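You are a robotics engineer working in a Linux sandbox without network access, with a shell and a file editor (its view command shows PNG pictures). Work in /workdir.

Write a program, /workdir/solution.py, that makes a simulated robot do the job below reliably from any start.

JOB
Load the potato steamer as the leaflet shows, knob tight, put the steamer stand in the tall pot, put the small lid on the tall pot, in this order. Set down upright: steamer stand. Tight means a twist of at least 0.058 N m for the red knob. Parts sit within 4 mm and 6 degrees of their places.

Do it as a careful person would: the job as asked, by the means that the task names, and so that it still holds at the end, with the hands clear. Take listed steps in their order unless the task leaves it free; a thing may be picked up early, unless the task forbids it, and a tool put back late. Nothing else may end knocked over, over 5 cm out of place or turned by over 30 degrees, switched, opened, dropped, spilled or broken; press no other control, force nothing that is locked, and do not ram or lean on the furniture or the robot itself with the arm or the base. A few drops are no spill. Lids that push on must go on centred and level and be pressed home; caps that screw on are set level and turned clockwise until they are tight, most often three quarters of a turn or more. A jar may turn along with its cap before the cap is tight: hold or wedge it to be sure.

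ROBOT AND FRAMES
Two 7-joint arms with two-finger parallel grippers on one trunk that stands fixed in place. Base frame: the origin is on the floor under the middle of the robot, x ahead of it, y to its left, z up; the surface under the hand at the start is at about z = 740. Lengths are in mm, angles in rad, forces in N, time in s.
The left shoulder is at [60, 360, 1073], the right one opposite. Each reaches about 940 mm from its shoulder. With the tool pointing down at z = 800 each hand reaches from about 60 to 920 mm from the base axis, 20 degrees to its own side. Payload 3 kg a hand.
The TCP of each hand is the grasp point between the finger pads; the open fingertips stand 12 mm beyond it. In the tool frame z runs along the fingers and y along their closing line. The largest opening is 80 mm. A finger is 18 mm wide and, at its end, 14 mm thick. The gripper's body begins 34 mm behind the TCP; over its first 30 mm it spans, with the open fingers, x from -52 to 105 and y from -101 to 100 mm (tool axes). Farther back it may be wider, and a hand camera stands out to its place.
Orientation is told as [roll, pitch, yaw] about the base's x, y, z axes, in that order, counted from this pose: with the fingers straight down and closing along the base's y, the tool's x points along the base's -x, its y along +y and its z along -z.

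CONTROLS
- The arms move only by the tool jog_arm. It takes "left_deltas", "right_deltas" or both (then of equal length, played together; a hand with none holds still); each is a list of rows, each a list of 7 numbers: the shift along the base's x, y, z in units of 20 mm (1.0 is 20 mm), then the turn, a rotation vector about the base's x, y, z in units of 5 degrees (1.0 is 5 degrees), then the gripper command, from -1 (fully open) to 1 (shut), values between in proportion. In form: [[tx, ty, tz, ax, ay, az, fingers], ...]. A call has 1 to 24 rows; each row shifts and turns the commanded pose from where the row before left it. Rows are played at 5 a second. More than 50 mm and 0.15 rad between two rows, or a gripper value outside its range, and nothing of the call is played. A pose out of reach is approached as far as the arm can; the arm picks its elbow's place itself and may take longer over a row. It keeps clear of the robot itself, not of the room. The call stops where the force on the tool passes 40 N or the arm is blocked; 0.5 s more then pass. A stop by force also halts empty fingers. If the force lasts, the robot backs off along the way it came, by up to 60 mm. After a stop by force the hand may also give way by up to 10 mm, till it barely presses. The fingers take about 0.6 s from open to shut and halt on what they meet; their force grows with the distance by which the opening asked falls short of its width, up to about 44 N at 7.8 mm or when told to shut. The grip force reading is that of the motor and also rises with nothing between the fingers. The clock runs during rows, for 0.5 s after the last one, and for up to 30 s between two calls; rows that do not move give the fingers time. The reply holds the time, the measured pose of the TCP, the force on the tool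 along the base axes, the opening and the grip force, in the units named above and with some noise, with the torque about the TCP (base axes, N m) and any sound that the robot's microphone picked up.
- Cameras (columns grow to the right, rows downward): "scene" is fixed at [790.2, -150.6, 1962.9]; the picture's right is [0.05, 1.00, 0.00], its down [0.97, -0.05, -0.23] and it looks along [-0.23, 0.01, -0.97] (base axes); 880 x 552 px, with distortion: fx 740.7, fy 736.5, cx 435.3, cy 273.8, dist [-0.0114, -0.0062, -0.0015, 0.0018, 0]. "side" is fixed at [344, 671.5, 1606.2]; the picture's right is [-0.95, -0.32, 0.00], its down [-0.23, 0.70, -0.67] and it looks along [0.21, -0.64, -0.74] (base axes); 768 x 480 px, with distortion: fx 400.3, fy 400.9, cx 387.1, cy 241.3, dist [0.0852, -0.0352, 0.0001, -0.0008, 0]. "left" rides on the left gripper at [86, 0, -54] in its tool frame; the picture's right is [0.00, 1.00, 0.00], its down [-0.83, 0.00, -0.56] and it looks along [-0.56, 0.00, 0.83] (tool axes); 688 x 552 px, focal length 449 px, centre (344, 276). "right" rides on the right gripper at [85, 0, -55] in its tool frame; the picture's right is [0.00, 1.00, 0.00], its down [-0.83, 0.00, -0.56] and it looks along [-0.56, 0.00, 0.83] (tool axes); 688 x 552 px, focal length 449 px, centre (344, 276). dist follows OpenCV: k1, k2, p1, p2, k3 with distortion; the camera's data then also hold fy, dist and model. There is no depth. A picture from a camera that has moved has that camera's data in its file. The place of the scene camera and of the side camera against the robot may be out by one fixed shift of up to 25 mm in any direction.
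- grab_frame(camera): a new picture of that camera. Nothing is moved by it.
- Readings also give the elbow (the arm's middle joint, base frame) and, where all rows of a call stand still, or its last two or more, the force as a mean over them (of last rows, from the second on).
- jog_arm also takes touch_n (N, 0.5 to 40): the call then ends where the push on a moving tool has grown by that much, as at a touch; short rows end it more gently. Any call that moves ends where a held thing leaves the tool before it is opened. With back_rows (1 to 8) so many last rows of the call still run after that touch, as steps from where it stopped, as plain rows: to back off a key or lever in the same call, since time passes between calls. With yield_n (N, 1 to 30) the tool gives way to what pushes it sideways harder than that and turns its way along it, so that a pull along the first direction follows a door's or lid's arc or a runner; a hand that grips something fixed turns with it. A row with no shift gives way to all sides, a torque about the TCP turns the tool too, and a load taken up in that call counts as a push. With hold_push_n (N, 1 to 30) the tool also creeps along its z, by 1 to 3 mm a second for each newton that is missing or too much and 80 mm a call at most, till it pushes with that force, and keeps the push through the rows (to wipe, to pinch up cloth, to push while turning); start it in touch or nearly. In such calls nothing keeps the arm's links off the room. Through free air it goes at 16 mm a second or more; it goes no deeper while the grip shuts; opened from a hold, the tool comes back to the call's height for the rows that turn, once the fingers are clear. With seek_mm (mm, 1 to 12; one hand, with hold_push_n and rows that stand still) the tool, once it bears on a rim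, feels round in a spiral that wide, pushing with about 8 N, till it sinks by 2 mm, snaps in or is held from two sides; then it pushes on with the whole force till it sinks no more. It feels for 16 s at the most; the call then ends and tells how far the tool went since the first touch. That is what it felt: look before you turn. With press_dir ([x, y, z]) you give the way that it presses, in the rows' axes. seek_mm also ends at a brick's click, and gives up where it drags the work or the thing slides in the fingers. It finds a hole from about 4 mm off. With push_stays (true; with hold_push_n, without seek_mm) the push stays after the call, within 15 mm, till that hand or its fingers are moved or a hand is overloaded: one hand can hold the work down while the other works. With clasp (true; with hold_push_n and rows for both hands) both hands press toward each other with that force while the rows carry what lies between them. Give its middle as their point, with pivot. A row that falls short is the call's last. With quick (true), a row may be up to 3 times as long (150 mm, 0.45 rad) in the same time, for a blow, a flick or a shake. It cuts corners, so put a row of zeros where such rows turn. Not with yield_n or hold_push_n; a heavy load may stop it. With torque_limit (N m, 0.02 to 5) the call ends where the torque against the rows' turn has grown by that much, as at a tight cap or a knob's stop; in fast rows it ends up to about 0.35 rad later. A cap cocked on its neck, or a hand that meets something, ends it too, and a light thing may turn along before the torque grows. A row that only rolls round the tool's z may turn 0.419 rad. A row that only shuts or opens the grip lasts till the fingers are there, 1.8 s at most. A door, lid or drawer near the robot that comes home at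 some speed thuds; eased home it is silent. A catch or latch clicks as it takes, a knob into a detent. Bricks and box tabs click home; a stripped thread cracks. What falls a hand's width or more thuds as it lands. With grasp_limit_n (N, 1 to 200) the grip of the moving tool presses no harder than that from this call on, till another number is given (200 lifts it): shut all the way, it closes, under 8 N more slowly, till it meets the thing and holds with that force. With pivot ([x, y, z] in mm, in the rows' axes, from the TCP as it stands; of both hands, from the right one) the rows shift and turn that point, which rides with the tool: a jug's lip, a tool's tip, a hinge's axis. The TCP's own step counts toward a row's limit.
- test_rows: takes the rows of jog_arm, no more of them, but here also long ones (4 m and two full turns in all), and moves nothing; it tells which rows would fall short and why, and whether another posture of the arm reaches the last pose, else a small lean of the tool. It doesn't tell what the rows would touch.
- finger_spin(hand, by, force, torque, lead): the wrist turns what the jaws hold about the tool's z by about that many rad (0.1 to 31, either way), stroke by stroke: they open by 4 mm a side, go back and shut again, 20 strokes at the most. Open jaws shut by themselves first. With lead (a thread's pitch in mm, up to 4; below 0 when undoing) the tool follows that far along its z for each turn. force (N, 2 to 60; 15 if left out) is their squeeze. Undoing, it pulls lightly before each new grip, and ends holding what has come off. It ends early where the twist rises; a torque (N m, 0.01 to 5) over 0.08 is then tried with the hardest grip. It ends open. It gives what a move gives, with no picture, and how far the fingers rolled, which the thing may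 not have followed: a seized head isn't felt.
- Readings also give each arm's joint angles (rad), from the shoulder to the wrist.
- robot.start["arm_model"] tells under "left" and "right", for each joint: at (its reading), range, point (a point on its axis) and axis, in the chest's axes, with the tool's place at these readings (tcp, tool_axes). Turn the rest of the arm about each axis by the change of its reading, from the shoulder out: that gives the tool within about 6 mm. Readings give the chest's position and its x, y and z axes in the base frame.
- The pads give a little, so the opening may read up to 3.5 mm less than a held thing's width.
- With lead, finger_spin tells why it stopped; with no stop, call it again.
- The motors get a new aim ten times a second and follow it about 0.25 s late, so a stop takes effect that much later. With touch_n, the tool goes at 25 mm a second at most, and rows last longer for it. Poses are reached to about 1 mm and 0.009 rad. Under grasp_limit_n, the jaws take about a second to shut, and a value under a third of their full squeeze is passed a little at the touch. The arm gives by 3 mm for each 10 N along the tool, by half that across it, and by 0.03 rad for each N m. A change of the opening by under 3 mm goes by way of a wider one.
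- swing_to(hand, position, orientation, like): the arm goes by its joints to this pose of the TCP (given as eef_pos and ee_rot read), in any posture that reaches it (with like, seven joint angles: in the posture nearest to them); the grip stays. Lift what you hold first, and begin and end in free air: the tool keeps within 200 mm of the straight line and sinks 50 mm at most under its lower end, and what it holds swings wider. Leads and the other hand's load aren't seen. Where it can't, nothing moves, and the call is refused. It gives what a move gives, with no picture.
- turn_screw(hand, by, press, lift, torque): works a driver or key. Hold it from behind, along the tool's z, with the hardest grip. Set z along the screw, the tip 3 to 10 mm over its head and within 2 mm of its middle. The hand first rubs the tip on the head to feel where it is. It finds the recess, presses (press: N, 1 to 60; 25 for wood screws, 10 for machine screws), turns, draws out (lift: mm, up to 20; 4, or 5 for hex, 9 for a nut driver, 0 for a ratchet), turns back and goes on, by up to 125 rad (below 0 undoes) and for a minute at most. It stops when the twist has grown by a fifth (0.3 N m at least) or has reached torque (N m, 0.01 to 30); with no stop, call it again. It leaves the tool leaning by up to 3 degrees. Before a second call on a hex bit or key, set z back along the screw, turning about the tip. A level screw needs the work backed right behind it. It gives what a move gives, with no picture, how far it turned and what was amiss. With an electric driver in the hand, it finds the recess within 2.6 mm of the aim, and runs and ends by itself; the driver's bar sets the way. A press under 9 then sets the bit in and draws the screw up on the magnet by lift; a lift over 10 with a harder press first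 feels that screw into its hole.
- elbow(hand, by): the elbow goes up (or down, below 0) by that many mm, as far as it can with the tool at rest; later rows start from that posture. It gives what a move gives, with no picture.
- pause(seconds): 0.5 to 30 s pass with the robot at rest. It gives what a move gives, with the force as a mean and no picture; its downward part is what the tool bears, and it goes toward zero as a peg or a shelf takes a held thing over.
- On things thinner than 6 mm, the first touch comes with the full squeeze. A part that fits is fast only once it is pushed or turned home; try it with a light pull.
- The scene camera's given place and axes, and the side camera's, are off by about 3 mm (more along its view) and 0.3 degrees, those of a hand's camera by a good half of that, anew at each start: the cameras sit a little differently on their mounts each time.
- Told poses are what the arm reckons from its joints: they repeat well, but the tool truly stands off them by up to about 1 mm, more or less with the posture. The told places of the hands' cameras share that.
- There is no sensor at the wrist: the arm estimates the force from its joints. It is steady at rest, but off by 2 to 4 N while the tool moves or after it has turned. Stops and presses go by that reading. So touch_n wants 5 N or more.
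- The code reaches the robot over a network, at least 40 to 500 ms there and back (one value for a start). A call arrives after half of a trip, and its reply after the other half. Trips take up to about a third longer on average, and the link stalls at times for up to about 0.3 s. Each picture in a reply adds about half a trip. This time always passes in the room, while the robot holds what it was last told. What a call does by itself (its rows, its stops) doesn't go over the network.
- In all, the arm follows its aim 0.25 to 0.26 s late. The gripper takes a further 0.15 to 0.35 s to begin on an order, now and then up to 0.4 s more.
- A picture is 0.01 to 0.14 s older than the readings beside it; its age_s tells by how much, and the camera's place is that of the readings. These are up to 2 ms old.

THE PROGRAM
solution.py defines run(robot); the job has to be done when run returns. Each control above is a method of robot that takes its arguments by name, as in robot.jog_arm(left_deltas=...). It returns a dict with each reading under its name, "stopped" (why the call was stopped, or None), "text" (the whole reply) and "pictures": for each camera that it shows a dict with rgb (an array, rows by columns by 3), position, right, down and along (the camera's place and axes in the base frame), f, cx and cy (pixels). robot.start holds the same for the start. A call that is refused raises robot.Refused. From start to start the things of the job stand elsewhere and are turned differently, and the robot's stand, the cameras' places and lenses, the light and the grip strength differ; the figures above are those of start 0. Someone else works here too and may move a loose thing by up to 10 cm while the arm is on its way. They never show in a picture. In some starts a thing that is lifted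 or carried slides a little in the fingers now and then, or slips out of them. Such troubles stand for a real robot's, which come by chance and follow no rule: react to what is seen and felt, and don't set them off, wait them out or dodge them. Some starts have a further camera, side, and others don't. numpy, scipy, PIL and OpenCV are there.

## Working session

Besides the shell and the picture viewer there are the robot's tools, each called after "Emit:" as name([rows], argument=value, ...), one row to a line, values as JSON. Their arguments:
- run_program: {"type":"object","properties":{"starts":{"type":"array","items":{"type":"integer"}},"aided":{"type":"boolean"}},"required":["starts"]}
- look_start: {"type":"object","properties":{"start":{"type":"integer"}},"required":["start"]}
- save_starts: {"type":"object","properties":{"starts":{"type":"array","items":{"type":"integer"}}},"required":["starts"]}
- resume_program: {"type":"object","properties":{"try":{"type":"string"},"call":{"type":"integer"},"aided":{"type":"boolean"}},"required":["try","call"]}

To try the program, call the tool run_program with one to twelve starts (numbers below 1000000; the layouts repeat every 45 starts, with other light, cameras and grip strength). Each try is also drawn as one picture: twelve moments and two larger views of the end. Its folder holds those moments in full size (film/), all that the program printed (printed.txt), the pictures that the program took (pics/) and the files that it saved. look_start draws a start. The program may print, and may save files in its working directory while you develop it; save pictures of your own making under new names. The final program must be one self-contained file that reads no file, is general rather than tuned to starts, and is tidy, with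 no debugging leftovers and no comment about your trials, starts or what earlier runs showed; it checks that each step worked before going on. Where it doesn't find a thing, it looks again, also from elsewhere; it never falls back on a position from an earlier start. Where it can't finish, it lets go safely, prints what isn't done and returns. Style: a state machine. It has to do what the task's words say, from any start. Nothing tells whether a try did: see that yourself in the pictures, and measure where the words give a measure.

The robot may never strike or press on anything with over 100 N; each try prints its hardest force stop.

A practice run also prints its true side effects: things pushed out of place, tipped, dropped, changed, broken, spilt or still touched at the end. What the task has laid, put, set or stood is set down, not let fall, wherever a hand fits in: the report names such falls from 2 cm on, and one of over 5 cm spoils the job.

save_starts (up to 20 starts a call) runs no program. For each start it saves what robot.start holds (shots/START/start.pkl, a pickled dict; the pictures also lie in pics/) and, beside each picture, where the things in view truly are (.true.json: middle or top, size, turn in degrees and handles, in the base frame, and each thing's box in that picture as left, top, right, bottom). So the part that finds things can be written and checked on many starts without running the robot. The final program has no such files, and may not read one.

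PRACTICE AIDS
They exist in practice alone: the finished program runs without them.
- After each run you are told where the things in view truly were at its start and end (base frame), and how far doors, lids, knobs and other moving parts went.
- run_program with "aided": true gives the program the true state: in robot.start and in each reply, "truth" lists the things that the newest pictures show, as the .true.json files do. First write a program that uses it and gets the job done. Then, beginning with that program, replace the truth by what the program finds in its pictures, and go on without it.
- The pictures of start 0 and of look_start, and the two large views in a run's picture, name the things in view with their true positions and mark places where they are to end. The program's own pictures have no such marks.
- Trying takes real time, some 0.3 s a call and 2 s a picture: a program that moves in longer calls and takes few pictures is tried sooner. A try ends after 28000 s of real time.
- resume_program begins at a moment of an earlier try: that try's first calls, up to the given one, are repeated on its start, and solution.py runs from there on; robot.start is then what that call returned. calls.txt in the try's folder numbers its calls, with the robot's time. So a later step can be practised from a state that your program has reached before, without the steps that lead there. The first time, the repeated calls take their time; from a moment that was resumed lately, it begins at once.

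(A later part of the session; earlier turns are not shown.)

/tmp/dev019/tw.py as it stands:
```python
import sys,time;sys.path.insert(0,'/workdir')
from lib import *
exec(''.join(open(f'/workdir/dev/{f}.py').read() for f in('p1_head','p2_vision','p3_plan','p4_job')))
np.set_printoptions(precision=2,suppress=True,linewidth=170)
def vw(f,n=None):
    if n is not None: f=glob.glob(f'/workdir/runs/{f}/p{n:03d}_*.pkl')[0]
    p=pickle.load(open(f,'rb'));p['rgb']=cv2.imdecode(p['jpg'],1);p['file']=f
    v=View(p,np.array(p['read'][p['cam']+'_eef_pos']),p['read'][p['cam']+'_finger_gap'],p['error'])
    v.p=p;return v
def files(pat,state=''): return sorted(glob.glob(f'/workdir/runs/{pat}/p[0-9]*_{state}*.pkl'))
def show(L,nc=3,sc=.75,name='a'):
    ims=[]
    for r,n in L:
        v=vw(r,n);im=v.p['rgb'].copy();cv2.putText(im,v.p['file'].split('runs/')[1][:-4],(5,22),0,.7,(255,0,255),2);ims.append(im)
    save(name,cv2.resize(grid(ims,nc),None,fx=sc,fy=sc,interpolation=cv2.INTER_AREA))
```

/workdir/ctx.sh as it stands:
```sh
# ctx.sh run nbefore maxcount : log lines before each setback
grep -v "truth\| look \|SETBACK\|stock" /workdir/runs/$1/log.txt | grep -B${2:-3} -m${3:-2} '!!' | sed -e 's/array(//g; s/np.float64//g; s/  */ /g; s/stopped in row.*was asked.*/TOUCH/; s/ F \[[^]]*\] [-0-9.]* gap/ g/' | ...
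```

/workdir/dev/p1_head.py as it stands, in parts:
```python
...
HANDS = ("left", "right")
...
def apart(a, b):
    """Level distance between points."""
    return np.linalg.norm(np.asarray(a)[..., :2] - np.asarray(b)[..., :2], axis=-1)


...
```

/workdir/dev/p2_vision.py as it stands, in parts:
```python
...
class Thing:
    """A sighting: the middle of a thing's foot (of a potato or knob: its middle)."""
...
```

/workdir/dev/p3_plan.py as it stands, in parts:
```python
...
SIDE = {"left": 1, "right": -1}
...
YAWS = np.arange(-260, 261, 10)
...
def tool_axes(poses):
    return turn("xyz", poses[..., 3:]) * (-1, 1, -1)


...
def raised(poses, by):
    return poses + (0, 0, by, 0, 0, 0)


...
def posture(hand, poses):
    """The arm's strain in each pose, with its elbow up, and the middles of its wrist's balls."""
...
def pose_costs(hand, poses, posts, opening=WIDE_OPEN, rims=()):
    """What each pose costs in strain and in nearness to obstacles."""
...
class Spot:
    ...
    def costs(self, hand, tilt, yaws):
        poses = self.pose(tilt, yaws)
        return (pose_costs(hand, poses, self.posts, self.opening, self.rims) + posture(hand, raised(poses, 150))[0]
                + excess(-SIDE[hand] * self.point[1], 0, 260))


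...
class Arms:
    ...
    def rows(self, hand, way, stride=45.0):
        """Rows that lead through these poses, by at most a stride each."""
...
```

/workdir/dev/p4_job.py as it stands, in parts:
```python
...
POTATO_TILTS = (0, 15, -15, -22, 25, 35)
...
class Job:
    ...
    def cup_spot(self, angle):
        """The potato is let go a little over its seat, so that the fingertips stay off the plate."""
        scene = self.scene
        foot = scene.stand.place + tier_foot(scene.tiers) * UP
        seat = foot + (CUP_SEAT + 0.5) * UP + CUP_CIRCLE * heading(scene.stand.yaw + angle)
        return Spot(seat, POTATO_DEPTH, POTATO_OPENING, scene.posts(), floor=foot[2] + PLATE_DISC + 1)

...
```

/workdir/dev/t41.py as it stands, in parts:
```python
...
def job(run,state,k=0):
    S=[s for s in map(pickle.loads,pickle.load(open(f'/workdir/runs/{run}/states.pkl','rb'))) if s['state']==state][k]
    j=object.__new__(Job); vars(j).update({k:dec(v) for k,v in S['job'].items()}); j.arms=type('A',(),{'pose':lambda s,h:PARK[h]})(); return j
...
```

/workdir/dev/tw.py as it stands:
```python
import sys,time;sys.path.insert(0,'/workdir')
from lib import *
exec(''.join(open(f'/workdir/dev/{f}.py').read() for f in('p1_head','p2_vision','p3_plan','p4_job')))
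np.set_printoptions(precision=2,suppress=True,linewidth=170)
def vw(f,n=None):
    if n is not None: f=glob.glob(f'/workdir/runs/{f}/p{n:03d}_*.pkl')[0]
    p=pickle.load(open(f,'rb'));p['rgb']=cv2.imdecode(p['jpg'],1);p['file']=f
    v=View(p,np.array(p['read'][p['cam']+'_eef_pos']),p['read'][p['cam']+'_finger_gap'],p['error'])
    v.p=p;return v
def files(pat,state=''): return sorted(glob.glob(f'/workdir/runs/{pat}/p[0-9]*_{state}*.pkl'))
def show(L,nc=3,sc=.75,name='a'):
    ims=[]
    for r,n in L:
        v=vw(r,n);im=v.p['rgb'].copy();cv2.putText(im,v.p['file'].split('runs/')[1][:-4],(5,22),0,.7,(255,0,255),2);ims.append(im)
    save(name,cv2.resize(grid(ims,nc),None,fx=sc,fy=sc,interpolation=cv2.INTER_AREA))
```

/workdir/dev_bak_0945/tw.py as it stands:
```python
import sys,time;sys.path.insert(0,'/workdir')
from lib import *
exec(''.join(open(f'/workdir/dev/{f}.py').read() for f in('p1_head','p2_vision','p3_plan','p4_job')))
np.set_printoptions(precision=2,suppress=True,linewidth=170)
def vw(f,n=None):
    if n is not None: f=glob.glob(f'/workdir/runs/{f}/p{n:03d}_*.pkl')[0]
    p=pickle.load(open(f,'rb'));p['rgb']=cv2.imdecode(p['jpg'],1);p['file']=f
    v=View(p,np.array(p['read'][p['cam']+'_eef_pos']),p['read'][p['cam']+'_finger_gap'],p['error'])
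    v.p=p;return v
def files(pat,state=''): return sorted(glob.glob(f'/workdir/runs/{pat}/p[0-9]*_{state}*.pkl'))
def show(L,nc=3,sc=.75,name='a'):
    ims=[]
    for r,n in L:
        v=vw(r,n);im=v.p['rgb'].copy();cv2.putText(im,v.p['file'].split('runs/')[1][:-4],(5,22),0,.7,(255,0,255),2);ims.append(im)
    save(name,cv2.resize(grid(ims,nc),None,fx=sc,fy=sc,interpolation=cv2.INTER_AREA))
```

Emit:
run_program(starts=[1680,2251,2299,2347,2395,2443,2498,2545], aided=true)

```text
start 1680: the program ran to its end; ended at 1085 s after 615 calls; force stops 0; side effects: none; picture: runs/036_start1680/film.png
truly, at the start (base frame, mm): steamer stand middle [646.0, 47.0, 819.0], turned -97.0 degrees; steaming plate middle [553.0, 420.0, 765.0], turned -87.0 degrees; scrubbed potato middle [497.0, -99.0, 758.0], turned -31.0 degrees; scrubbed potato middle [558.0, -187.0, 758.0], turned -120.0 degrees; scrubbed potato middle [497.0, -190.0, 758.0], turned -116.0 degrees; steaming plate middle [642.0, 229.0, 765.0], turned -2.0 degrees; scrubbed potato middle [507.0, 15.0, 754.0], turned 35.0 degrees; scrubbed potato middle [560.0, -125.0, 758.0], turned -82.0 degrees; scrubbed potato middle [775.0, 79.0, 754.0], turned -31.0 degrees; steaming plate middle [712.0, 428.0, 765.0], turned -87.0 degrees; scrubbed potato middle [460.0, 92.0, 754.0], turned 68.0 degrees; scrubbed potato middle [612.0, -125.0, 758.0], turned 59.0 degrees; scrubbed potato middle [612.0, -177.0, 758.0], turned 106.0 degrees; red knob middle [542.0, 108.0, 753.0], turned -153.0 degrees; tall pot middle [647.0, -399.0, 824.0], turned 59.0 degrees; small lid middle [770.0, -140.0, 771.0], turned -90.0 degrees
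truly, at the end (base frame, mm): steamer stand middle [646.0, -399.0, 823.0], turned -109.0 degrees; steaming plate middle [647.0, -399.0, 827.0], turned -44.0 degrees; scrubbed potato middle [657.0, -438.0, 864.0], turned -137.0 degrees; scrubbed potato middle [605.0, -389.0, 822.0], turned -90.0 degrees; scrubbed potato middle [658.0, -438.0, 822.0], turned 167.0 degrees; steaming plate middle [647.0, -399.0, 785.0], turned -44.0 degrees; scrubbed potato middle [606.0, -387.0, 864.0], turned 29.0 degrees; scrubbed potato middle [674.0, -367.0, 780.0], turned -84.0 degrees; scrubbed potato middle [659.0, -437.0, 781.0], turned -2.0 degrees; steaming plate middle [647.0, -399.0, 869.0], turned -164.0 degrees; scrubbed potato middle [675.0, -368.0, 864.0], turned 56.0 degrees; scrubbed potato middle [603.0, -387.0, 781.0], turned 37.0 degrees; scrubbed potato middle [677.0, -367.0, 822.0], turned -139.0 degrees; red knob middle [646.0, -399.0, 903.0], turned 65.0 degrees; tall pot middle [647.0, -399.0, 824.0], turned 59.0 degrees; small lid middle [645.0, -400.0, 932.0], turned -88.0 degrees
Could not take a potato: the potato is not where it was expected.
EMULATED slip SET_KNOB 5
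Could not set the knob on the rod: the thing slipped out of the fingers.
The knob is tight, with a twist of about 0.14 N m.
Could not put the lid on the pot: the thing slipped out of the fingers.
The steamer is loaded and in the pot, and the lid is on.

start 2251: the program ran to its end; ended at 1017 s after 519 calls; force stops 0; side effects: none; picture: runs/036_start2251/film.png
truly, at the start (base frame, mm): steamer stand middle [591.0, 64.0, 819.0], turned 17.0 degrees; steaming plate middle [460.0, 415.0, 765.0], turned -90.0 degrees; scrubbed potato middle [443.0, -60.0, 758.0], turned -177.0 degrees; scrubbed potato middle [424.0, -4.0, 754.0], turned -153.0 degrees; scrubbed potato middle [358.0, -148.0, 754.0], turned -114.0 degrees; steaming plate middle [460.0, 245.0, 765.0], turned -90.0 degrees; scrubbed potato middle [412.0, 102.0, 754.0], turned -174.0 degrees; scrubbed potato middle [460.0, -125.0, 758.0], turned -82.0 degrees; scrubbed potato middle [521.0, -187.0, 758.0], turned 68.0 degrees; steaming plate middle [620.0, 415.0, 765.0], turned -90.0 degrees; scrubbed potato middle [360.0, -13.0, 754.0], turned 112.0 degrees; scrubbed potato middle [377.0, -230.0, 754.0], turned -67.0 degrees; scrubbed potato middle [711.0, 78.0, 754.0], turned -20.0 degrees; red knob middle [683.0, 205.0, 757.0], turned -101.0 degrees; tall pot middle [568.0, -365.0, 824.0], turned -98.0 degrees; small lid middle [670.0, -140.0, 771.0], turned -90.0 degrees
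truly, at the end (base frame, mm): steamer stand middle [567.0, -365.0, 823.0], turned -23.0 degrees; steaming plate middle [568.0, -365.0, 869.0], turned -73.0 degrees; scrubbed potato middle [559.0, -408.0, 781.0], turned 133.0 degrees; scrubbed potato middle [535.0, -336.0, 823.0], turned -124.0 degrees; scrubbed potato middle [608.0, -352.0, 823.0], turned -145.0 degrees; steaming plate middle [568.0, -366.0, 785.0], turned -71.0 degrees; scrubbed potato middle [535.0, -338.0, 781.0], turned 115.0 degrees; scrubbed potato middle [607.0, -351.0, 864.0], turned -107.0 degrees; scrubbed potato middle [558.0, -405.0, 864.0], turned 25.0 degrees; steaming plate middle [567.0, -365.0, 827.0], turned 168.0 degrees; scrubbed potato middle [537.0, -338.0, 864.0], turned 69.0 degrees; scrubbed potato middle [610.0, -352.0, 781.0], turned -61.0 degrees; red knob middle [567.0, -365.0, 903.0], turned -9.0 degrees; tall pot middle [568.0, -365.0, 824.0], turned -98.0 degrees; small lid middle [567.0, -365.0, 932.0], turned -90.0 degrees
EMULATED slip SET_KNOB 3
Could not set the knob on the rod: the thing slipped out of the fingers.
The knob is tight, with a twist of about 0.24 N m.
The steamer is loaded and in the pot, and the lid is on.

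start 2299: the program ran to its end; ended at 888 s after 495 calls; force stops 0; side effects: none; picture: runs/036_start2299/film.png
truly, at the start (base frame, mm): steamer stand middle [653.0, 48.0, 819.0], turned 5.0 degrees; steaming plate middle [446.0, 422.0, 765.0], turned -88.0 degrees; scrubbed potato middle [367.0, 21.0, 754.0], turned 176.0 degrees; scrubbed potato middle [439.0, 30.0, 754.0], turned -70.0 degrees; scrubbed potato middle [405.0, -134.0, 758.0], turned -99.0 degrees; steaming plate middle [450.0, 252.0, 765.0], turned -88.0 degrees; scrubbed potato middle [375.0, 127.0, 754.0], turned -38.0 degrees; scrubbed potato middle [356.0, -189.0, 754.0], turned -5.0 degrees; scrubbed potato middle [460.0, -177.0, 758.0], turned -35.0 degrees; steaming plate middle [605.0, 426.0, 765.0], turned -88.0 degrees; scrubbed potato middle [512.0, -73.0, 758.0], turned 12.0 degrees; scrubbed potato middle [512.0, -125.0, 758.0], turned 59.0 degrees; scrubbed potato middle [540.0, 41.0, 754.0], turned 176.0 degrees; red knob middle [566.0, 290.0, 757.0], turned 109.0 degrees; tall pot middle [559.0, -400.0, 824.0], turned -13.0 degrees; small lid middle [670.0, -140.0, 771.0], turned -90.0 degrees
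truly, at the end (base frame, mm): steamer stand middle [559.0, -400.0, 823.0], turned -23.0 degrees; steaming plate middle [559.0, -400.0, 869.0], turned -57.0 degrees; scrubbed potato middle [593.0, -377.0, 864.0], turned 173.0 degrees; scrubbed potato middle [521.0, -380.0, 864.0], turned -98.0 degrees; scrubbed potato middle [519.0, -380.0, 823.0], turned -18.0 degrees; steaming plate middle [559.0, -400.0, 785.0], turned -58.0 degrees; scrubbed potato middle [562.0, -443.0, 864.0], turned -126.0 degrees; scrubbed potato middle [561.0, -442.0, 823.0], turned -93.0 degrees; scrubbed potato middle [520.0, -377.0, 781.0], turned 7.0 degrees; steaming plate middle [559.0, -400.0, 827.0], turned -57.0 degrees; scrubbed potato middle [560.0, -445.0, 781.0], turned 14.0 degrees; scrubbed potato middle [596.0, -378.0, 823.0], turned 31.0 degrees; scrubbed potato middle [598.0, -377.0, 781.0], turned -163.0 degrees; red knob middle [559.0, -400.0, 903.0], turned -111.0 degrees; tall pot middle [559.0, -400.0, 824.0], turned -13.0 degrees; small lid middle [559.0, -401.0, 932.0], turned -90.0 degrees
EMULATED slip SET_KNOB 6
Could not set the knob on the rod: the thing slipped out of the fingers.
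The knob is tight, with a twist of about 0.26 N m.
The steamer is loaded and in the pot, and the lid is on.

start 2347: the program ran to its end; ended at 829 s after 464 calls; force stops 1, the hardest at 49 N; side effects: none; picture: runs/036_start2347/film.png
truly, at the start (base frame, mm): steamer stand middle [736.0, 26.0, 819.0], turned -79.0 degrees; steaming plate middle [610.0, 365.0, 765.0], turned -90.0 degrees; scrubbed potato middle [522.0, -46.0, 754.0], turned -81.0 degrees; scrubbed potato middle [509.0, -203.0, 754.0], turned 148.0 degrees; scrubbed potato middle [507.0, -306.0, 754.0], turned 91.0 degrees; steaming plate middle [610.0, 195.0, 765.0], turned -90.0 degrees; scrubbed potato middle [576.0, 52.0, 754.0], turned -38.0 degrees; scrubbed potato middle [514.0, 42.0, 754.0], turned 12.0 degrees; scrubbed potato middle [569.0, -236.0, 758.0], turned 101.0 degrees; steaming plate middle [770.0, 365.0, 765.0], turned -90.0 degrees; scrubbed potato middle [783.0, -342.0, 754.0], turned -176.0 degrees; scrubbed potato middle [835.0, 7.0, 754.0], turned 93.0 degrees; scrubbed potato middle [627.0, -34.0, 754.0], turned -103.0 degrees; red knob middle [744.0, 152.0, 757.0], turned -17.0 degrees; tall pot middle [641.0, -457.0, 824.0], turned -2.0 degrees; small lid middle [820.0, -190.0, 771.0], turned -90.0 degrees
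truly, at the end (base frame, mm): steamer stand middle [736.0, 26.0, 819.0], turned -79.0 degrees; steaming plate middle [736.0, 27.0, 823.0], turned -25.0 degrees; scrubbed potato middle [753.0, 66.0, 819.0], turned -32.0 degrees; scrubbed potato middle [695.0, 26.0, 860.0], turned -84.0 degrees; scrubbed potato middle [759.0, -11.0, 777.0], turned -87.0 degrees; steaming plate middle [736.0, 27.0, 781.0], turned -27.0 degrees; scrubbed potato middle [693.0, 23.0, 776.0], turned 4.0 degrees; scrubbed potato middle [759.0, -9.0, 861.0], turned -98.0 degrees; scrubbed potato middle [763.0, -9.0, 819.0], turned 94.0 degrees; steaming plate middle [736.0, 26.0, 865.0], turned -147.0 degrees; scrubbed potato middle [783.0, -342.0, 754.0], turned -176.0 degrees; scrubbed potato middle [756.0, 63.0, 777.0], turned 26.0 degrees; scrubbed potato middle [694.0, 24.0, 819.0], turned -122.0 degrees; red knob middle [744.0, 152.0, 757.0], turned -17.0 degrees; tall pot middle [733.0, -491.0, 824.0], turned -2.0 degrees; small lid middle [820.0, -190.0, 771.0], turned -90.0 degrees
Could not take a potato: stopped in row 2 (right hand): the force on the tool passed its limit at 49 N (the readings are from after the stop); the commanded pose is now the measured one.
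Could not take a potato: the hand does not fit at the potato.
Could not take a potato: the hand does not fit at the potato.
Could not take a potato: the hand does not fit at the potato.
Could not take a potato: the hand does not fit at the potato.
Could not take a potato: the hand does not fit at the potato.
Could not take a potato: the hand does not fit at the potato.
Not done: 1 potato(es) not loaded, knob not tight, stand not in the pot, lid not on the pot.

start 2395: the program ran to its end; ended at 1034 s after 580 calls; force stops 0; side effects: none; picture: runs/036_start2395/film.png
truly, at the start (base frame, mm): steamer stand middle [496.0, 46.0, 819.0], turned 77.0 degrees; steaming plate middle [545.0, 420.0, 765.0], turned -87.0 degrees; scrubbed potato middle [514.0, -75.0, 758.0], turned 88.0 degrees; scrubbed potato middle [665.0, 65.0, 754.0], turned 177.0 degrees; scrubbed potato middle [509.0, -178.0, 758.0], turned -178.0 degrees; steaming plate middle [656.0, 255.0, 765.0], turned 102.0 degrees; scrubbed potato middle [656.0, 118.0, 754.0], turned 150.0 degrees; scrubbed potato middle [604.0, 59.0, 754.0], turned 170.0 degrees; scrubbed potato middle [561.0, -180.0, 758.0], turned -37.0 degrees; steaming plate middle [705.0, 429.0, 765.0], turned -87.0 degrees; scrubbed potato middle [617.0, -79.0, 758.0], turned 10.0 degrees; scrubbed potato middle [769.0, 108.0, 754.0], turned 121.0 degrees; scrubbed potato middle [656.0, -10.0, 754.0], turned -154.0 degrees; red knob middle [784.0, 17.0, 753.0], turned 145.0 degrees; tall pot middle [658.0, -415.0, 824.0], turned -62.0 degrees; small lid middle [770.0, -140.0, 771.0], turned -90.0 degrees
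truly, at the end (base frame, mm): steamer stand middle [657.0, -415.0, 823.0], turned 43.0 degrees; steaming plate middle [657.0, -415.0, 827.0], turned 179.0 degrees; scrubbed potato middle [657.0, -457.0, 822.0], turned 37.0 degrees; scrubbed potato middle [656.0, -460.0, 864.0], turned 160.0 degrees; scrubbed potato middle [623.0, -393.0, 780.0], turned -121.0 degrees; steaming plate middle [657.0, -415.0, 785.0], turned 58.0 degrees; scrubbed potato middle [620.0, -394.0, 864.0], turned 99.0 degrees; scrubbed potato middle [697.0, -394.0, 780.0], turned 137.0 degrees; scrubbed potato middle [698.0, -397.0, 823.0], turned -82.0 degrees; steaming plate middle [657.0, -416.0, 869.0], turned 177.0 degrees; scrubbed potato middle [622.0, -396.0, 822.0], turned 42.0 degrees; scrubbed potato middle [653.0, -460.0, 780.0], turned 118.0 degrees; scrubbed potato middle [698.0, -396.0, 864.0], turned 137.0 degrees; red knob middle [657.0, -415.0, 903.0], turned -56.0 degrees; tall pot middle [658.0, -415.0, 824.0], turned -62.0 degrees; small lid middle [657.0, -416.0, 932.0], turned -90.0 degrees
EMULATED slip SET_KNOB 4
Could not set the knob on the rod: the thing slipped out of the fingers.
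The knob is tight, with a twist of about 0.37 N m.
Could not put the stand in the pot: the thing slipped out of the fingers.
The steamer is loaded and in the pot, and the lid is on.

start 2443: the program ran to its end; ended at 854 s after 493 calls; force stops 0; side effects: none; picture: runs/036_start2443/film.png
truly, at the start (base frame, mm): steamer stand middle [544.0, 65.0, 819.0], turned -92.0 degrees; steaming plate middle [454.0, 424.0, 765.0], turned -94.0 degrees; scrubbed potato middle [423.0, 47.0, 754.0], turned 62.0 degrees; scrubbed potato middle [397.0, -153.0, 758.0], turned -47.0 degrees; scrubbed potato middle [364.0, -229.0, 754.0], turned -94.0 degrees; steaming plate middle [442.0, 254.0, 765.0], turned -94.0 degrees; scrubbed potato middle [355.0, -59.0, 754.0], turned -92.0 degrees; scrubbed potato middle [663.0, 98.0, 754.0], turned -75.0 degrees; scrubbed potato middle [460.0, -177.0, 758.0], turned -35.0 degrees; steaming plate middle [613.0, 412.0, 765.0], turned -94.0 degrees; scrubbed potato middle [408.0, 111.0, 754.0], turned 81.0 degrees; scrubbed potato middle [410.0, -94.0, 758.0], turned -13.0 degrees; scrubbed potato middle [424.0, -4.0, 754.0], turned 2.0 degrees; red knob middle [704.0, -7.0, 753.0], turned 147.0 degrees; tall pot middle [525.0, -421.0, 824.0], turned -29.0 degrees; small lid middle [670.0, -140.0, 771.0], turned -90.0 degrees
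truly, at the end (base frame, mm): steamer stand middle [545.0, 65.0, 819.0], turned -92.0 degrees; steaming plate middle [545.0, 64.0, 865.0], turned -148.0 degrees; scrubbed potato middle [564.0, 105.0, 776.0], turned 34.0 degrees; scrubbed potato middle [501.0, 63.0, 776.0], turned 53.0 degrees; scrubbed potato middle [500.0, 62.0, 819.0], turned 15.0 degrees; steaming plate middle [545.0, 66.0, 781.0], turned -28.0 degrees; scrubbed potato middle [564.0, 101.0, 861.0], turned -82.0 degrees; scrubbed potato middle [568.0, 29.0, 819.0], turned -73.0 degrees; scrubbed potato middle [501.0, 63.0, 861.0], turned 36.0 degrees; steaming plate middle [544.0, 64.0, 823.0], turned -147.0 degrees; scrubbed potato middle [567.0, 28.0, 776.0], turned 113.0 degrees; scrubbed potato middle [568.0, 27.0, 861.0], turned -13.0 degrees; scrubbed potato middle [565.0, 103.0, 818.0], turned 111.0 degrees; red knob middle [676.0, -65.0, 772.0], turned -155.0 degrees; tall pot middle [525.0, -421.0, 824.0], turned -29.0 degrees; small lid middle [670.0, -140.0, 771.0], turned -90.0 degrees
Could not put the plate on the rod: the thing slipped out of the fingers.
EMULATED slip SET_KNOB 3
Could not set the knob on the rod: the thing slipped out of the fingers.
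Could not stand the knob up: the hand does not fit at the knob.
Could not stand the knob up: the hand does not fit at the knob.
Could not move the knob to where it can be gripped from above: the hand does not fit at the knob.
Could not move the knob to where it can be gripped from above: the hand does not fit at the knob.
Could not move the knob to where it can be gripped from above: the hand does not fit at the knob.
Not done: knob not tight, stand not in the pot, lid not on the pot.

start 2498: the program ran to its end; ended at 1003 s after 533 calls; force stops 0; side effects: none; picture: runs/036_start2498/film.png
truly, at the start (base frame, mm): steamer stand middle [678.0, 64.0, 819.0], turned 87.0 degrees; steaming plate middle [508.0, 424.0, 765.0], turned -89.0 degrees; scrubbed potato middle [527.0, -114.0, 758.0], turned 132.0 degrees; scrubbed potato middle [431.0, 81.0, 754.0], turned -89.0 degrees; scrubbed potato middle [431.0, 28.0, 754.0], turned 76.0 degrees; steaming plate middle [511.0, 254.0, 765.0], turned -89.0 degrees; scrubbed potato middle [560.0, -237.0, 754.0], turned 93.0 degrees; scrubbed potato middle [428.0, -262.0, 754.0], turned 77.0 degrees; scrubbed potato middle [456.0, -148.0, 758.0], turned -148.0 degrees; steaming plate middle [687.0, 399.0, 765.0], turned -8.0 degrees; scrubbed potato middle [449.0, -324.0, 754.0], turned -79.0 degrees; scrubbed potato middle [577.0, 11.0, 754.0], turned -132.0 degrees; scrubbed potato middle [401.0, -48.0, 754.0], turned 92.0 degrees; red knob middle [497.0, 123.0, 753.0], turned 165.0 degrees; tall pot middle [589.0, -418.0, 824.0], turned 177.0 degrees; small lid middle [727.0, -143.0, 771.0], turned -90.0 degrees
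truly, at the end (base frame, mm): steamer stand middle [586.0, -419.0, 823.0], turned 22.0 degrees; steaming plate middle [587.0, -418.0, 869.0], turned -93.0 degrees; scrubbed potato middle [626.0, -419.0, 823.0], turned 66.0 degrees; scrubbed potato middle [564.0, -453.0, 780.0], turned 154.0 degrees; scrubbed potato middle [631.0, -422.0, 864.0], turned 38.0 degrees; steaming plate middle [586.0, -418.0, 785.0], turned -93.0 degrees; scrubbed potato middle [566.0, -382.0, 823.0], turned 68.0 degrees; scrubbed potato middle [629.0, -421.0, 780.0], turned 87.0 degrees; scrubbed potato middle [565.0, -455.0, 864.0], turned 85.0 degrees; steaming plate middle [586.0, -418.0, 827.0], turned -93.0 degrees; scrubbed potato middle [570.0, -380.0, 780.0], turned -103.0 degrees; scrubbed potato middle [565.0, -454.0, 823.0], turned 172.0 degrees; scrubbed potato middle [568.0, -379.0, 864.0], turned 26.0 degrees; red knob middle [586.0, -419.0, 903.0], turned -12.0 degrees; tall pot middle [589.0, -418.0, 824.0], turned 177.0 degrees; small lid middle [588.0, -418.0, 932.0], turned -90.0 degrees
EMULATED slip SET_KNOB 3
Could not set the knob on the rod: the thing slipped out of the fingers.
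The knob is tight, with a twist of about 0.26 N m.
The steamer is loaded and in the pot, and the lid is on.

start 2545: the program ran to its end; ended at 944 s after 544 calls; force stops 0; side effects: none; picture: runs/036_start2545/film.png
truly, at the start (base frame, mm): steamer stand middle [695.0, 60.0, 819.0], turned -90.0 degrees; steaming plate middle [584.0, 432.0, 765.0], turned 1.0 degrees; scrubbed potato middle [790.0, 18.0, 754.0], turned 172.0 degrees; scrubbed potato middle [601.0, 46.0, 754.0], turned -103.0 degrees; scrubbed potato middle [562.0, 107.0, 754.0], turned -100.0 degrees; steaming plate middle [610.0, 245.0, 765.0], turned -90.0 degrees; scrubbed potato middle [541.0, -6.0, 754.0], turned -170.0 degrees; scrubbed potato middle [819.0, 98.0, 754.0], turned -138.0 degrees; scrubbed potato middle [616.0, -190.0, 758.0], turned 84.0 degrees; steaming plate middle [776.0, 310.0, 765.0], turned -1.0 degrees; scrubbed potato middle [666.0, -115.0, 758.0], turned 176.0 degrees; scrubbed potato middle [606.0, -60.0, 758.0], turned -125.0 degrees; scrubbed potato middle [508.0, -207.0, 754.0], turned -171.0 degrees; red knob middle [504.0, 305.0, 753.0], turned 177.0 degrees; tall pot middle [673.0, -399.0, 824.0], turned 61.0 degrees; small lid middle [820.0, -140.0, 771.0], turned -90.0 degrees
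truly, at the end (base frame, mm): steamer stand middle [695.0, 60.0, 819.0], turned -90.0 degrees; steaming plate middle [695.0, 59.0, 865.0], turned -30.0 degrees; scrubbed potato middle [651.0, 58.0, 777.0], turned 132.0 degrees; scrubbed potato middle [715.0, 24.0, 777.0], turned -55.0 degrees; scrubbed potato middle [653.0, 59.0, 819.0], turned -92.0 degrees; steaming plate middle [694.0, 60.0, 781.0], turned -29.0 degrees; scrubbed potato middle [716.0, 99.0, 819.0], turned -49.0 degrees; scrubbed potato middle [714.0, 99.0, 777.0], turned 163.0 degrees; scrubbed potato middle [716.0, 96.0, 860.0], turned 61.0 degrees; steaming plate middle [694.0, 60.0, 823.0], turned -28.0 degrees; scrubbed potato middle [716.0, 21.0, 861.0], turned 103.0 degrees; scrubbed potato middle [717.0, 24.0, 819.0], turned -144.0 degrees; scrubbed potato middle [652.0, 59.0, 861.0], turned -63.0 degrees; red knob middle [656.0, 140.0, 753.0], turned 163.0 degrees; tall pot middle [673.0, -399.0, 824.0], turned 61.0 degrees; small lid middle [820.0, -140.0, 771.0], turned -90.0 degrees
EMULATED slip SET_KNOB 3
Could not set the knob on the rod: the thing slipped out of the fingers.
Could not move the knob to where it can be gripped from above: the fingers met something beside the knob.
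Could not move the knob to where it can be gripped from above: the fingers met something beside the knob.
Could not move the knob to where it can be gripped from above: the fingers met something beside the knob.
Could not move the knob to where it can be gripped from above: the fingers met something beside the knob.
Could not move the knob to where it can be gripped from above: the fingers met something beside the knob.
Not done: knob not tight, stand not in the pot, lid not on the pot.
```

```bash
cd /workdir && sh ctx.sh 036_start2347 5 1; grep -A1 -m1 '!!' runs/036_start2347/log.txt | tail -1 | cut -c1-200; grep -h "stock" runs/036_start2347/log.txt | tail -1 | sed -e 's/array(//g; s/  */ /g' | cut -c1-200; ls runs/036_start2347 | grep pkl | tail -9 | tr '\n' ' '; echo; sh ctx.sh 036_start2545 2 6 170 | tail -18; ls runs/036_start2545 runs/036_start2443 | grep KNOB | tr '\n' ' '; grep -A7 "== INSPECT_POT" runs/036_start2498/log.txt | grep find_ | sed -e 's/array(//g; s/np.float64//g; s/  */ /g'
```

```text
 307.2 pl4 l 17 [ 370.4 560.1 1199.4 -0.2 -0.2 30.1] g 49.6 0.1 [-13 -36 -15 133 -9 82 6] 
 310.5 pl4 r 14 [ 780.7 -340.1 955.1 0.2 24.9 80. ] g 50.0 0.0 [ 15 43 -11 73 -17 73 -67] 
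 311.9 pl4 r 3 [ 780.4 -339.8 832.1 -0.6 25.1 79.9] g 50.0 0.0 [ 16 53 -12 75 -16 61 -63] 
 312.9 find_potatoes [ 780.1 -342.9 756. ] [([ 782.2, -344.9, 756. ]), 0.81, (0.0), (0.0), 'err', [-0.8, -2.9]))]
 314.3 pl4 r 1 [ 782.4 -341. 830.8 0.2 25. 79.7] g 50.0 0.1 [ 15 54 -12 73 -16 63 -64] 
 315.4 !! stopped in row 2 (right hand): the force on the tool passed its limit at 49 N (the readings are from after the stop); the commanded pose is now the measured one
 315.4    pl4 r 2 [ 789.2 -339.2  814.8   -1.1   28.1   79.2] F [-1.0, 2.7, -1.6] -0.06 gap 50.0 0.1 [ 16  57 -13  70 -18  63 -62] stopped in row 2 (right hand): the force on the tool passed its limit
 803.3 stock [] 13.4 888.6725249748786 3 [([735., 25.]), 0.78), ([ 731., -492.]), 1.68), ([ 818., -192.]), 4.03), ([746., 150.]), 2.71), ([ 778., -344.]), 2.49)] {'left': [ 0.8, -2.1, 1. , 2. , -2.4, 
p099_SURVEY.pkl p100_SURVEY.pkl p101_SURVEY.pkl p102_SURVEY.pkl p103_SURVEY.pkl p104_SURVEY.pkl p105_SURVEY.pkl p106_INSPECT_STAND.pkl states.pkl 
 688.4 pl4 l 5 [658.4 144. 764. 0. 32.1 99.7] g 45.9 0.1 [ 4 42 14 110 54 25 65] 
 688.4 !! the fingers met something beside the knob
--
 748.4 pl4 l 2 [656.2 145.5 782.4 0. 31.8 100.1] g 45.9 0.0 [ 14 39 3 110 61 30 62] 
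 750.0 pl4 l 5 [656.6 144.4 763.7 -0.2 32. 100. ] g 45.9 0.1 [ 14 41 4 109 63 29 60] 
 750.0 !! the fingers met something beside the knob
--
 812.9 pl4 l 2 [655.9 145.3 782.8 0.3 32.1 100. ] g 45.9 0.1 [ 5 39 13 111 53 26 66] 
 814.5 pl4 l 5 [657.4 144.2 763.7 -0.5 32.2 99.9] g 45.9 0.0 [ 4 42 14 110 55 24 64] 
 814.5 !! the fingers met something beside the knob
--
 875.6 pl4 l 2 [656.5 144.3 783. 0. 32.3 99.9] g 45.9 0.0 [ 14 39 3 110 62 30 62] 
 877.2 pl4 l 5 [656.8 143.7 763.5 -0.1 32.1 99.8] g 45.9 0.1 [ 15 42 2 109 64 30 60] 
 877.2 !! the fingers met something beside the knob
--
 936.0 pl4 l 2 [655.8 145.5 782. 0.1 32. 99.9] g 45.9 0.0 [ 5 40 13 111 54 26 66] 
 937.6 pl4 l 5 [657.2 144.1 763.5 -0.1 32.5 100.2] g 45.9 0.1 [ 4 42 14 110 55 25 64] 
 937.6 !! the fingers met something beside the knob
p063_TAKE_KNOB.pkl p073_INSPECT_KNOB.pkl p083_INSPECT_KNOB.pkl p014_FREE_KNOB.pkl p015_FREE_KNOB.pkl p059_INSPECT_KNOB.pkl p060_TAKE_KNOB.pkl p070_FREE_KNOB.pkl p071_FREE_KNOB.pkl p081_FREE_KNOB.pkl p082_FREE_KNOB.pkl p092_FREE_KNOB.pkl p093_FREE_KNOB.pkl p103_FREE_KNOB.pkl p104_FREE_KNOB.pkl p114_FREE_KNOB.pkl p115_FREE_KNOB.pkl  972.1 find_pot [ 587.3 -418. 739.9] [([ 587.2, -417.9, 739.9]), 0.95, (90.0), (0.0), 'err', [-1.8, 0.1]))]
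 972.1 find_plates [ 587.2 -417.9 848. ] [([ 585.1, -417.7, 848.5]), 0.91, (117.3), (0.2), 'err', [-0.9, 0.3]))]
```

```bash
cd /workdir && n=$(grep " 312.9 look" runs/036_start2347/log.txt | awk '{print $3}'); python3 - <<E
exec(open('dev/tw.py').read())
show([('036_start2347',$n),('036_start2347',103),('036_start2545',70),('036_start2545',71),('036_start2443',73),('036_start2443',83)],3,.72)
for r,n in (('036_start2545',71),('036_start2443',73)): print([t for t in vw(r,n).p['truth'] if 'knob' in t['name']])
E
```

```text
[{'name': 'red knob', 'centre': [656.0, 140.0, 753.0], 'size': [30.0, 30.0, 27.0], 'yaw': 163.0, 'tilt': 0, 'foot_top_z': [740.0, 767.0]}]
[{'name': 'red knob', 'centre': [676.0, -65.0, 772.0], 'size': [30.0, 30.0, 27.0], 'yaw': -155.0, 'tilt': 108, 'foot_top_z': [748.0, 796.0]}]
```

View /workdir/v/a.png

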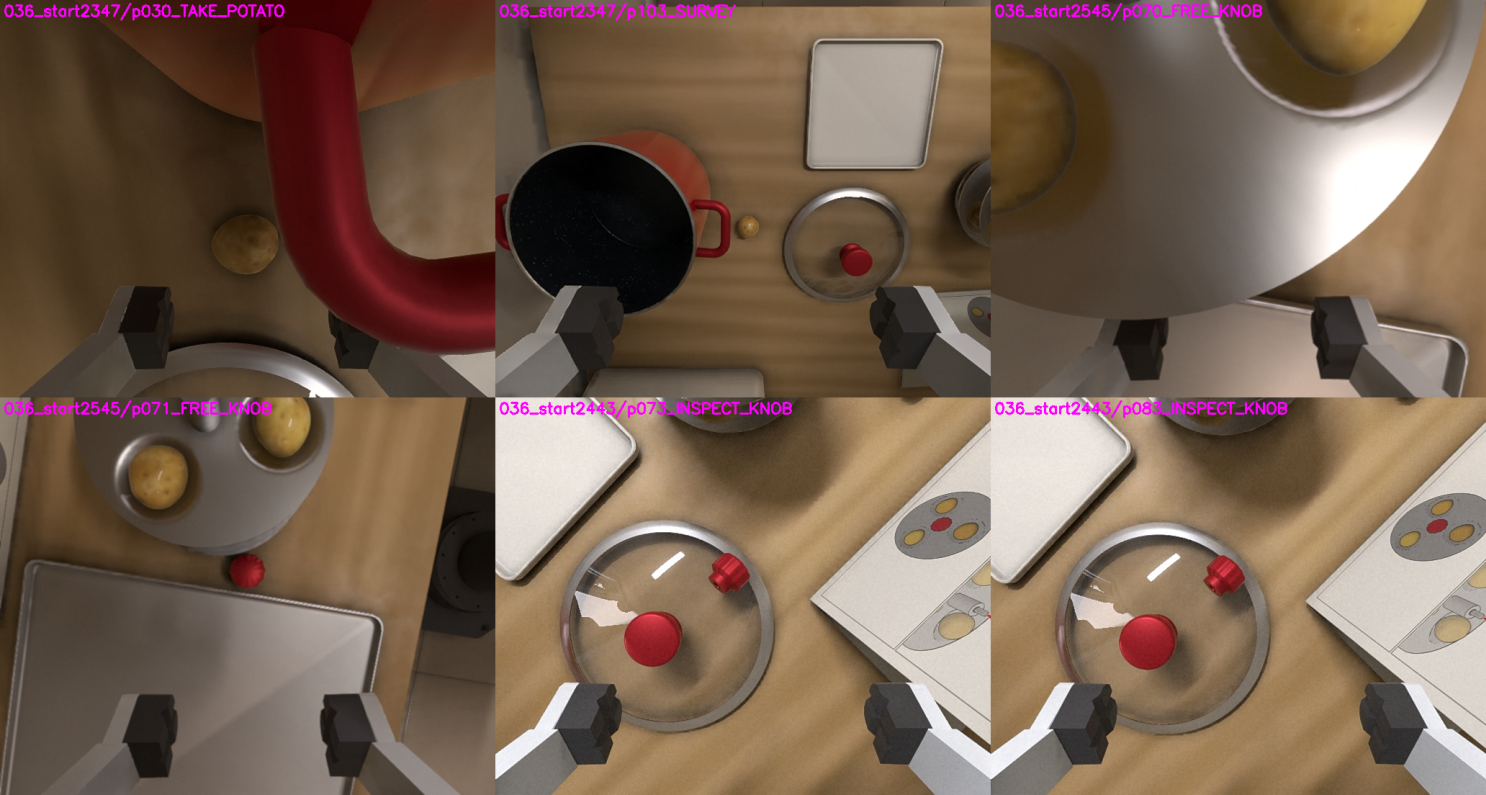

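```bash
cd /workdir && cat > dev/t45.py <<'E'
exec(open('dev/t41.py').read())
def scan(j,thing,depth=7.5,op=50):
    posts=j.scene.posts(thing)
    for hand in HANDS:
      for roll in (-30,-20,-10,0,10,20,30):
        out=[]
        for tilt in (-22,-15,0,8,15,25,35,45):
            P=np.stack(np.broadcast_arrays(*thing.place,roll,tilt,YAWS),-1).astype(float); P[:,:3]-=tool_axes(P)@(0,0,depth)
            c=pose_costs(hand,P,posts,op)+posture(hand,raised(P,150))[0]
            if c.min()<100: out.append((tilt,int(YAWS[c.argmin()]),round(float(c.min()),1)))
        if out: print(hand,roll,out)
if __name__=='__main__':
    j=job('036_start2347','TAKE_POTATO',-1); p=j.scene.potatoes[0]; print(p.place,j.scene.pot.place,j.scene.pot.yaw,j.scene.empty_cups,j.cup_spot(j.scene.empty_cups[0]).point); scan(j,p)
    for t in POTATO_TILTS: print(t,j.cup_spot(j.scene.empty_cups[0]).costs('right',t,YAWS).min())
E
python3 dev/t45.py
```

```text
[ 778.39 -344.33  756.  ] [ 730.66 -491.96  739.95] 85.0 [np.float64(0.0)] [755.15  64.82 861.  ]
right -20 [(-22, -80, 5.4), (-15, -80, 4.2)]
right -10 [(-22, -80, 4.7)]
right 10 [(-22, 200, 5.8), (25, 100, 1.1), (35, 110, 1.4), (45, 110, 4.0)]
right 20 [(-22, 210, 3.7), (-15, 210, 2.6), (15, 100, 4.3), (25, 100, 1.6), (35, 110, 2.3)]
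right 30 [(-15, 220, 1.3)]
0 204.2500095221353
15 1.268884087498505
-15 0.6585867770136032
-22 0.9829087574568844
25 3.3975696435330596
35 102.0630071355947
```

```bash
cd /workdir && cat > dev/t46.py <<'E'
exec(open('dev/t41.py').read())
def best(j,thing,atts,op=50):
    posts=j.scene.posts(thing)
    for hand in (HANDS if thing.place[1]>0 else HANDS[::-1]):
      if SIDE[hand]*thing.place[1]<-260: continue
      for roll,tilt in atts:
            P=np.stack(np.broadcast_arrays(*thing.place,roll,tilt,YAWS),-1).astype(float); P[:,:3]-=tool_axes(P)@(0,0,7.5)
            c=pose_costs(hand,P,posts,op)+posture(hand,raised(P,150))[0]
            if c.min()<100: return True
    return False
A=[('.',list(product([0],POTATO_TILTS))),('r',list(product([12,-12],POTATO_TILTS))),('t',list(product([0,12,-12],[45]))),('R',list(product([24,-24],POTATO_TILTS+(45,))))]
M=[]
for r in ('036_start2347','036_start2443'):
    j=job(r,'TAKE_POTATO',-1); j.scene.potatoes=[]; s=j.scene; rows=[]
    for x in range(380,900,25):
        row=''
        for y in range(250,-451,-25):
            t=Thing(np.array([x,y,754.]))
            if apart(t.place,s.stand.place)<78 or apart(t.place,s.pot.place)<105 or apart(t.place,s.lid.place)<110 or x>s.back-15: row+=' '; continue
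            row+=next((c for c,a in A if best(j,t,a)),'X')
        rows.append(row)
    M.append(rows)
for a,b in zip(*M): print(a,'|',b)
E
time python3 dev/t46.py
```

```text
............................. | ..........................tRR
............................. | .........................tXXX
............................. | ........................t    
............................. | ......................rt     
............................. | ......    ............rR     
............................. | .....      ...........t      
............................. | .....      ...........X      
............................. | .....      ..........rX      
............................. | .....      ...     ..rXX     
............................. | ......    ...       ..RXX    
...........................rX | ............        ...rrRRRR
..........................r   | ............        .........
.......     .............t    | ............        .........
.......     ............rX    | .........rXr        .........
....X.       ...     ...RX    |                              
....X.      ...       ..XX    |                              
.......     ..        ..rX    |                              
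.......X   X..         ..XX   |                              
......rXXXXX..         ..rRXX |                              
......rRXXXXR.        ..rrrrX |                              
                              |                              
real	0m17.725s
user	0m16.256s
sys	0m0.080s
```

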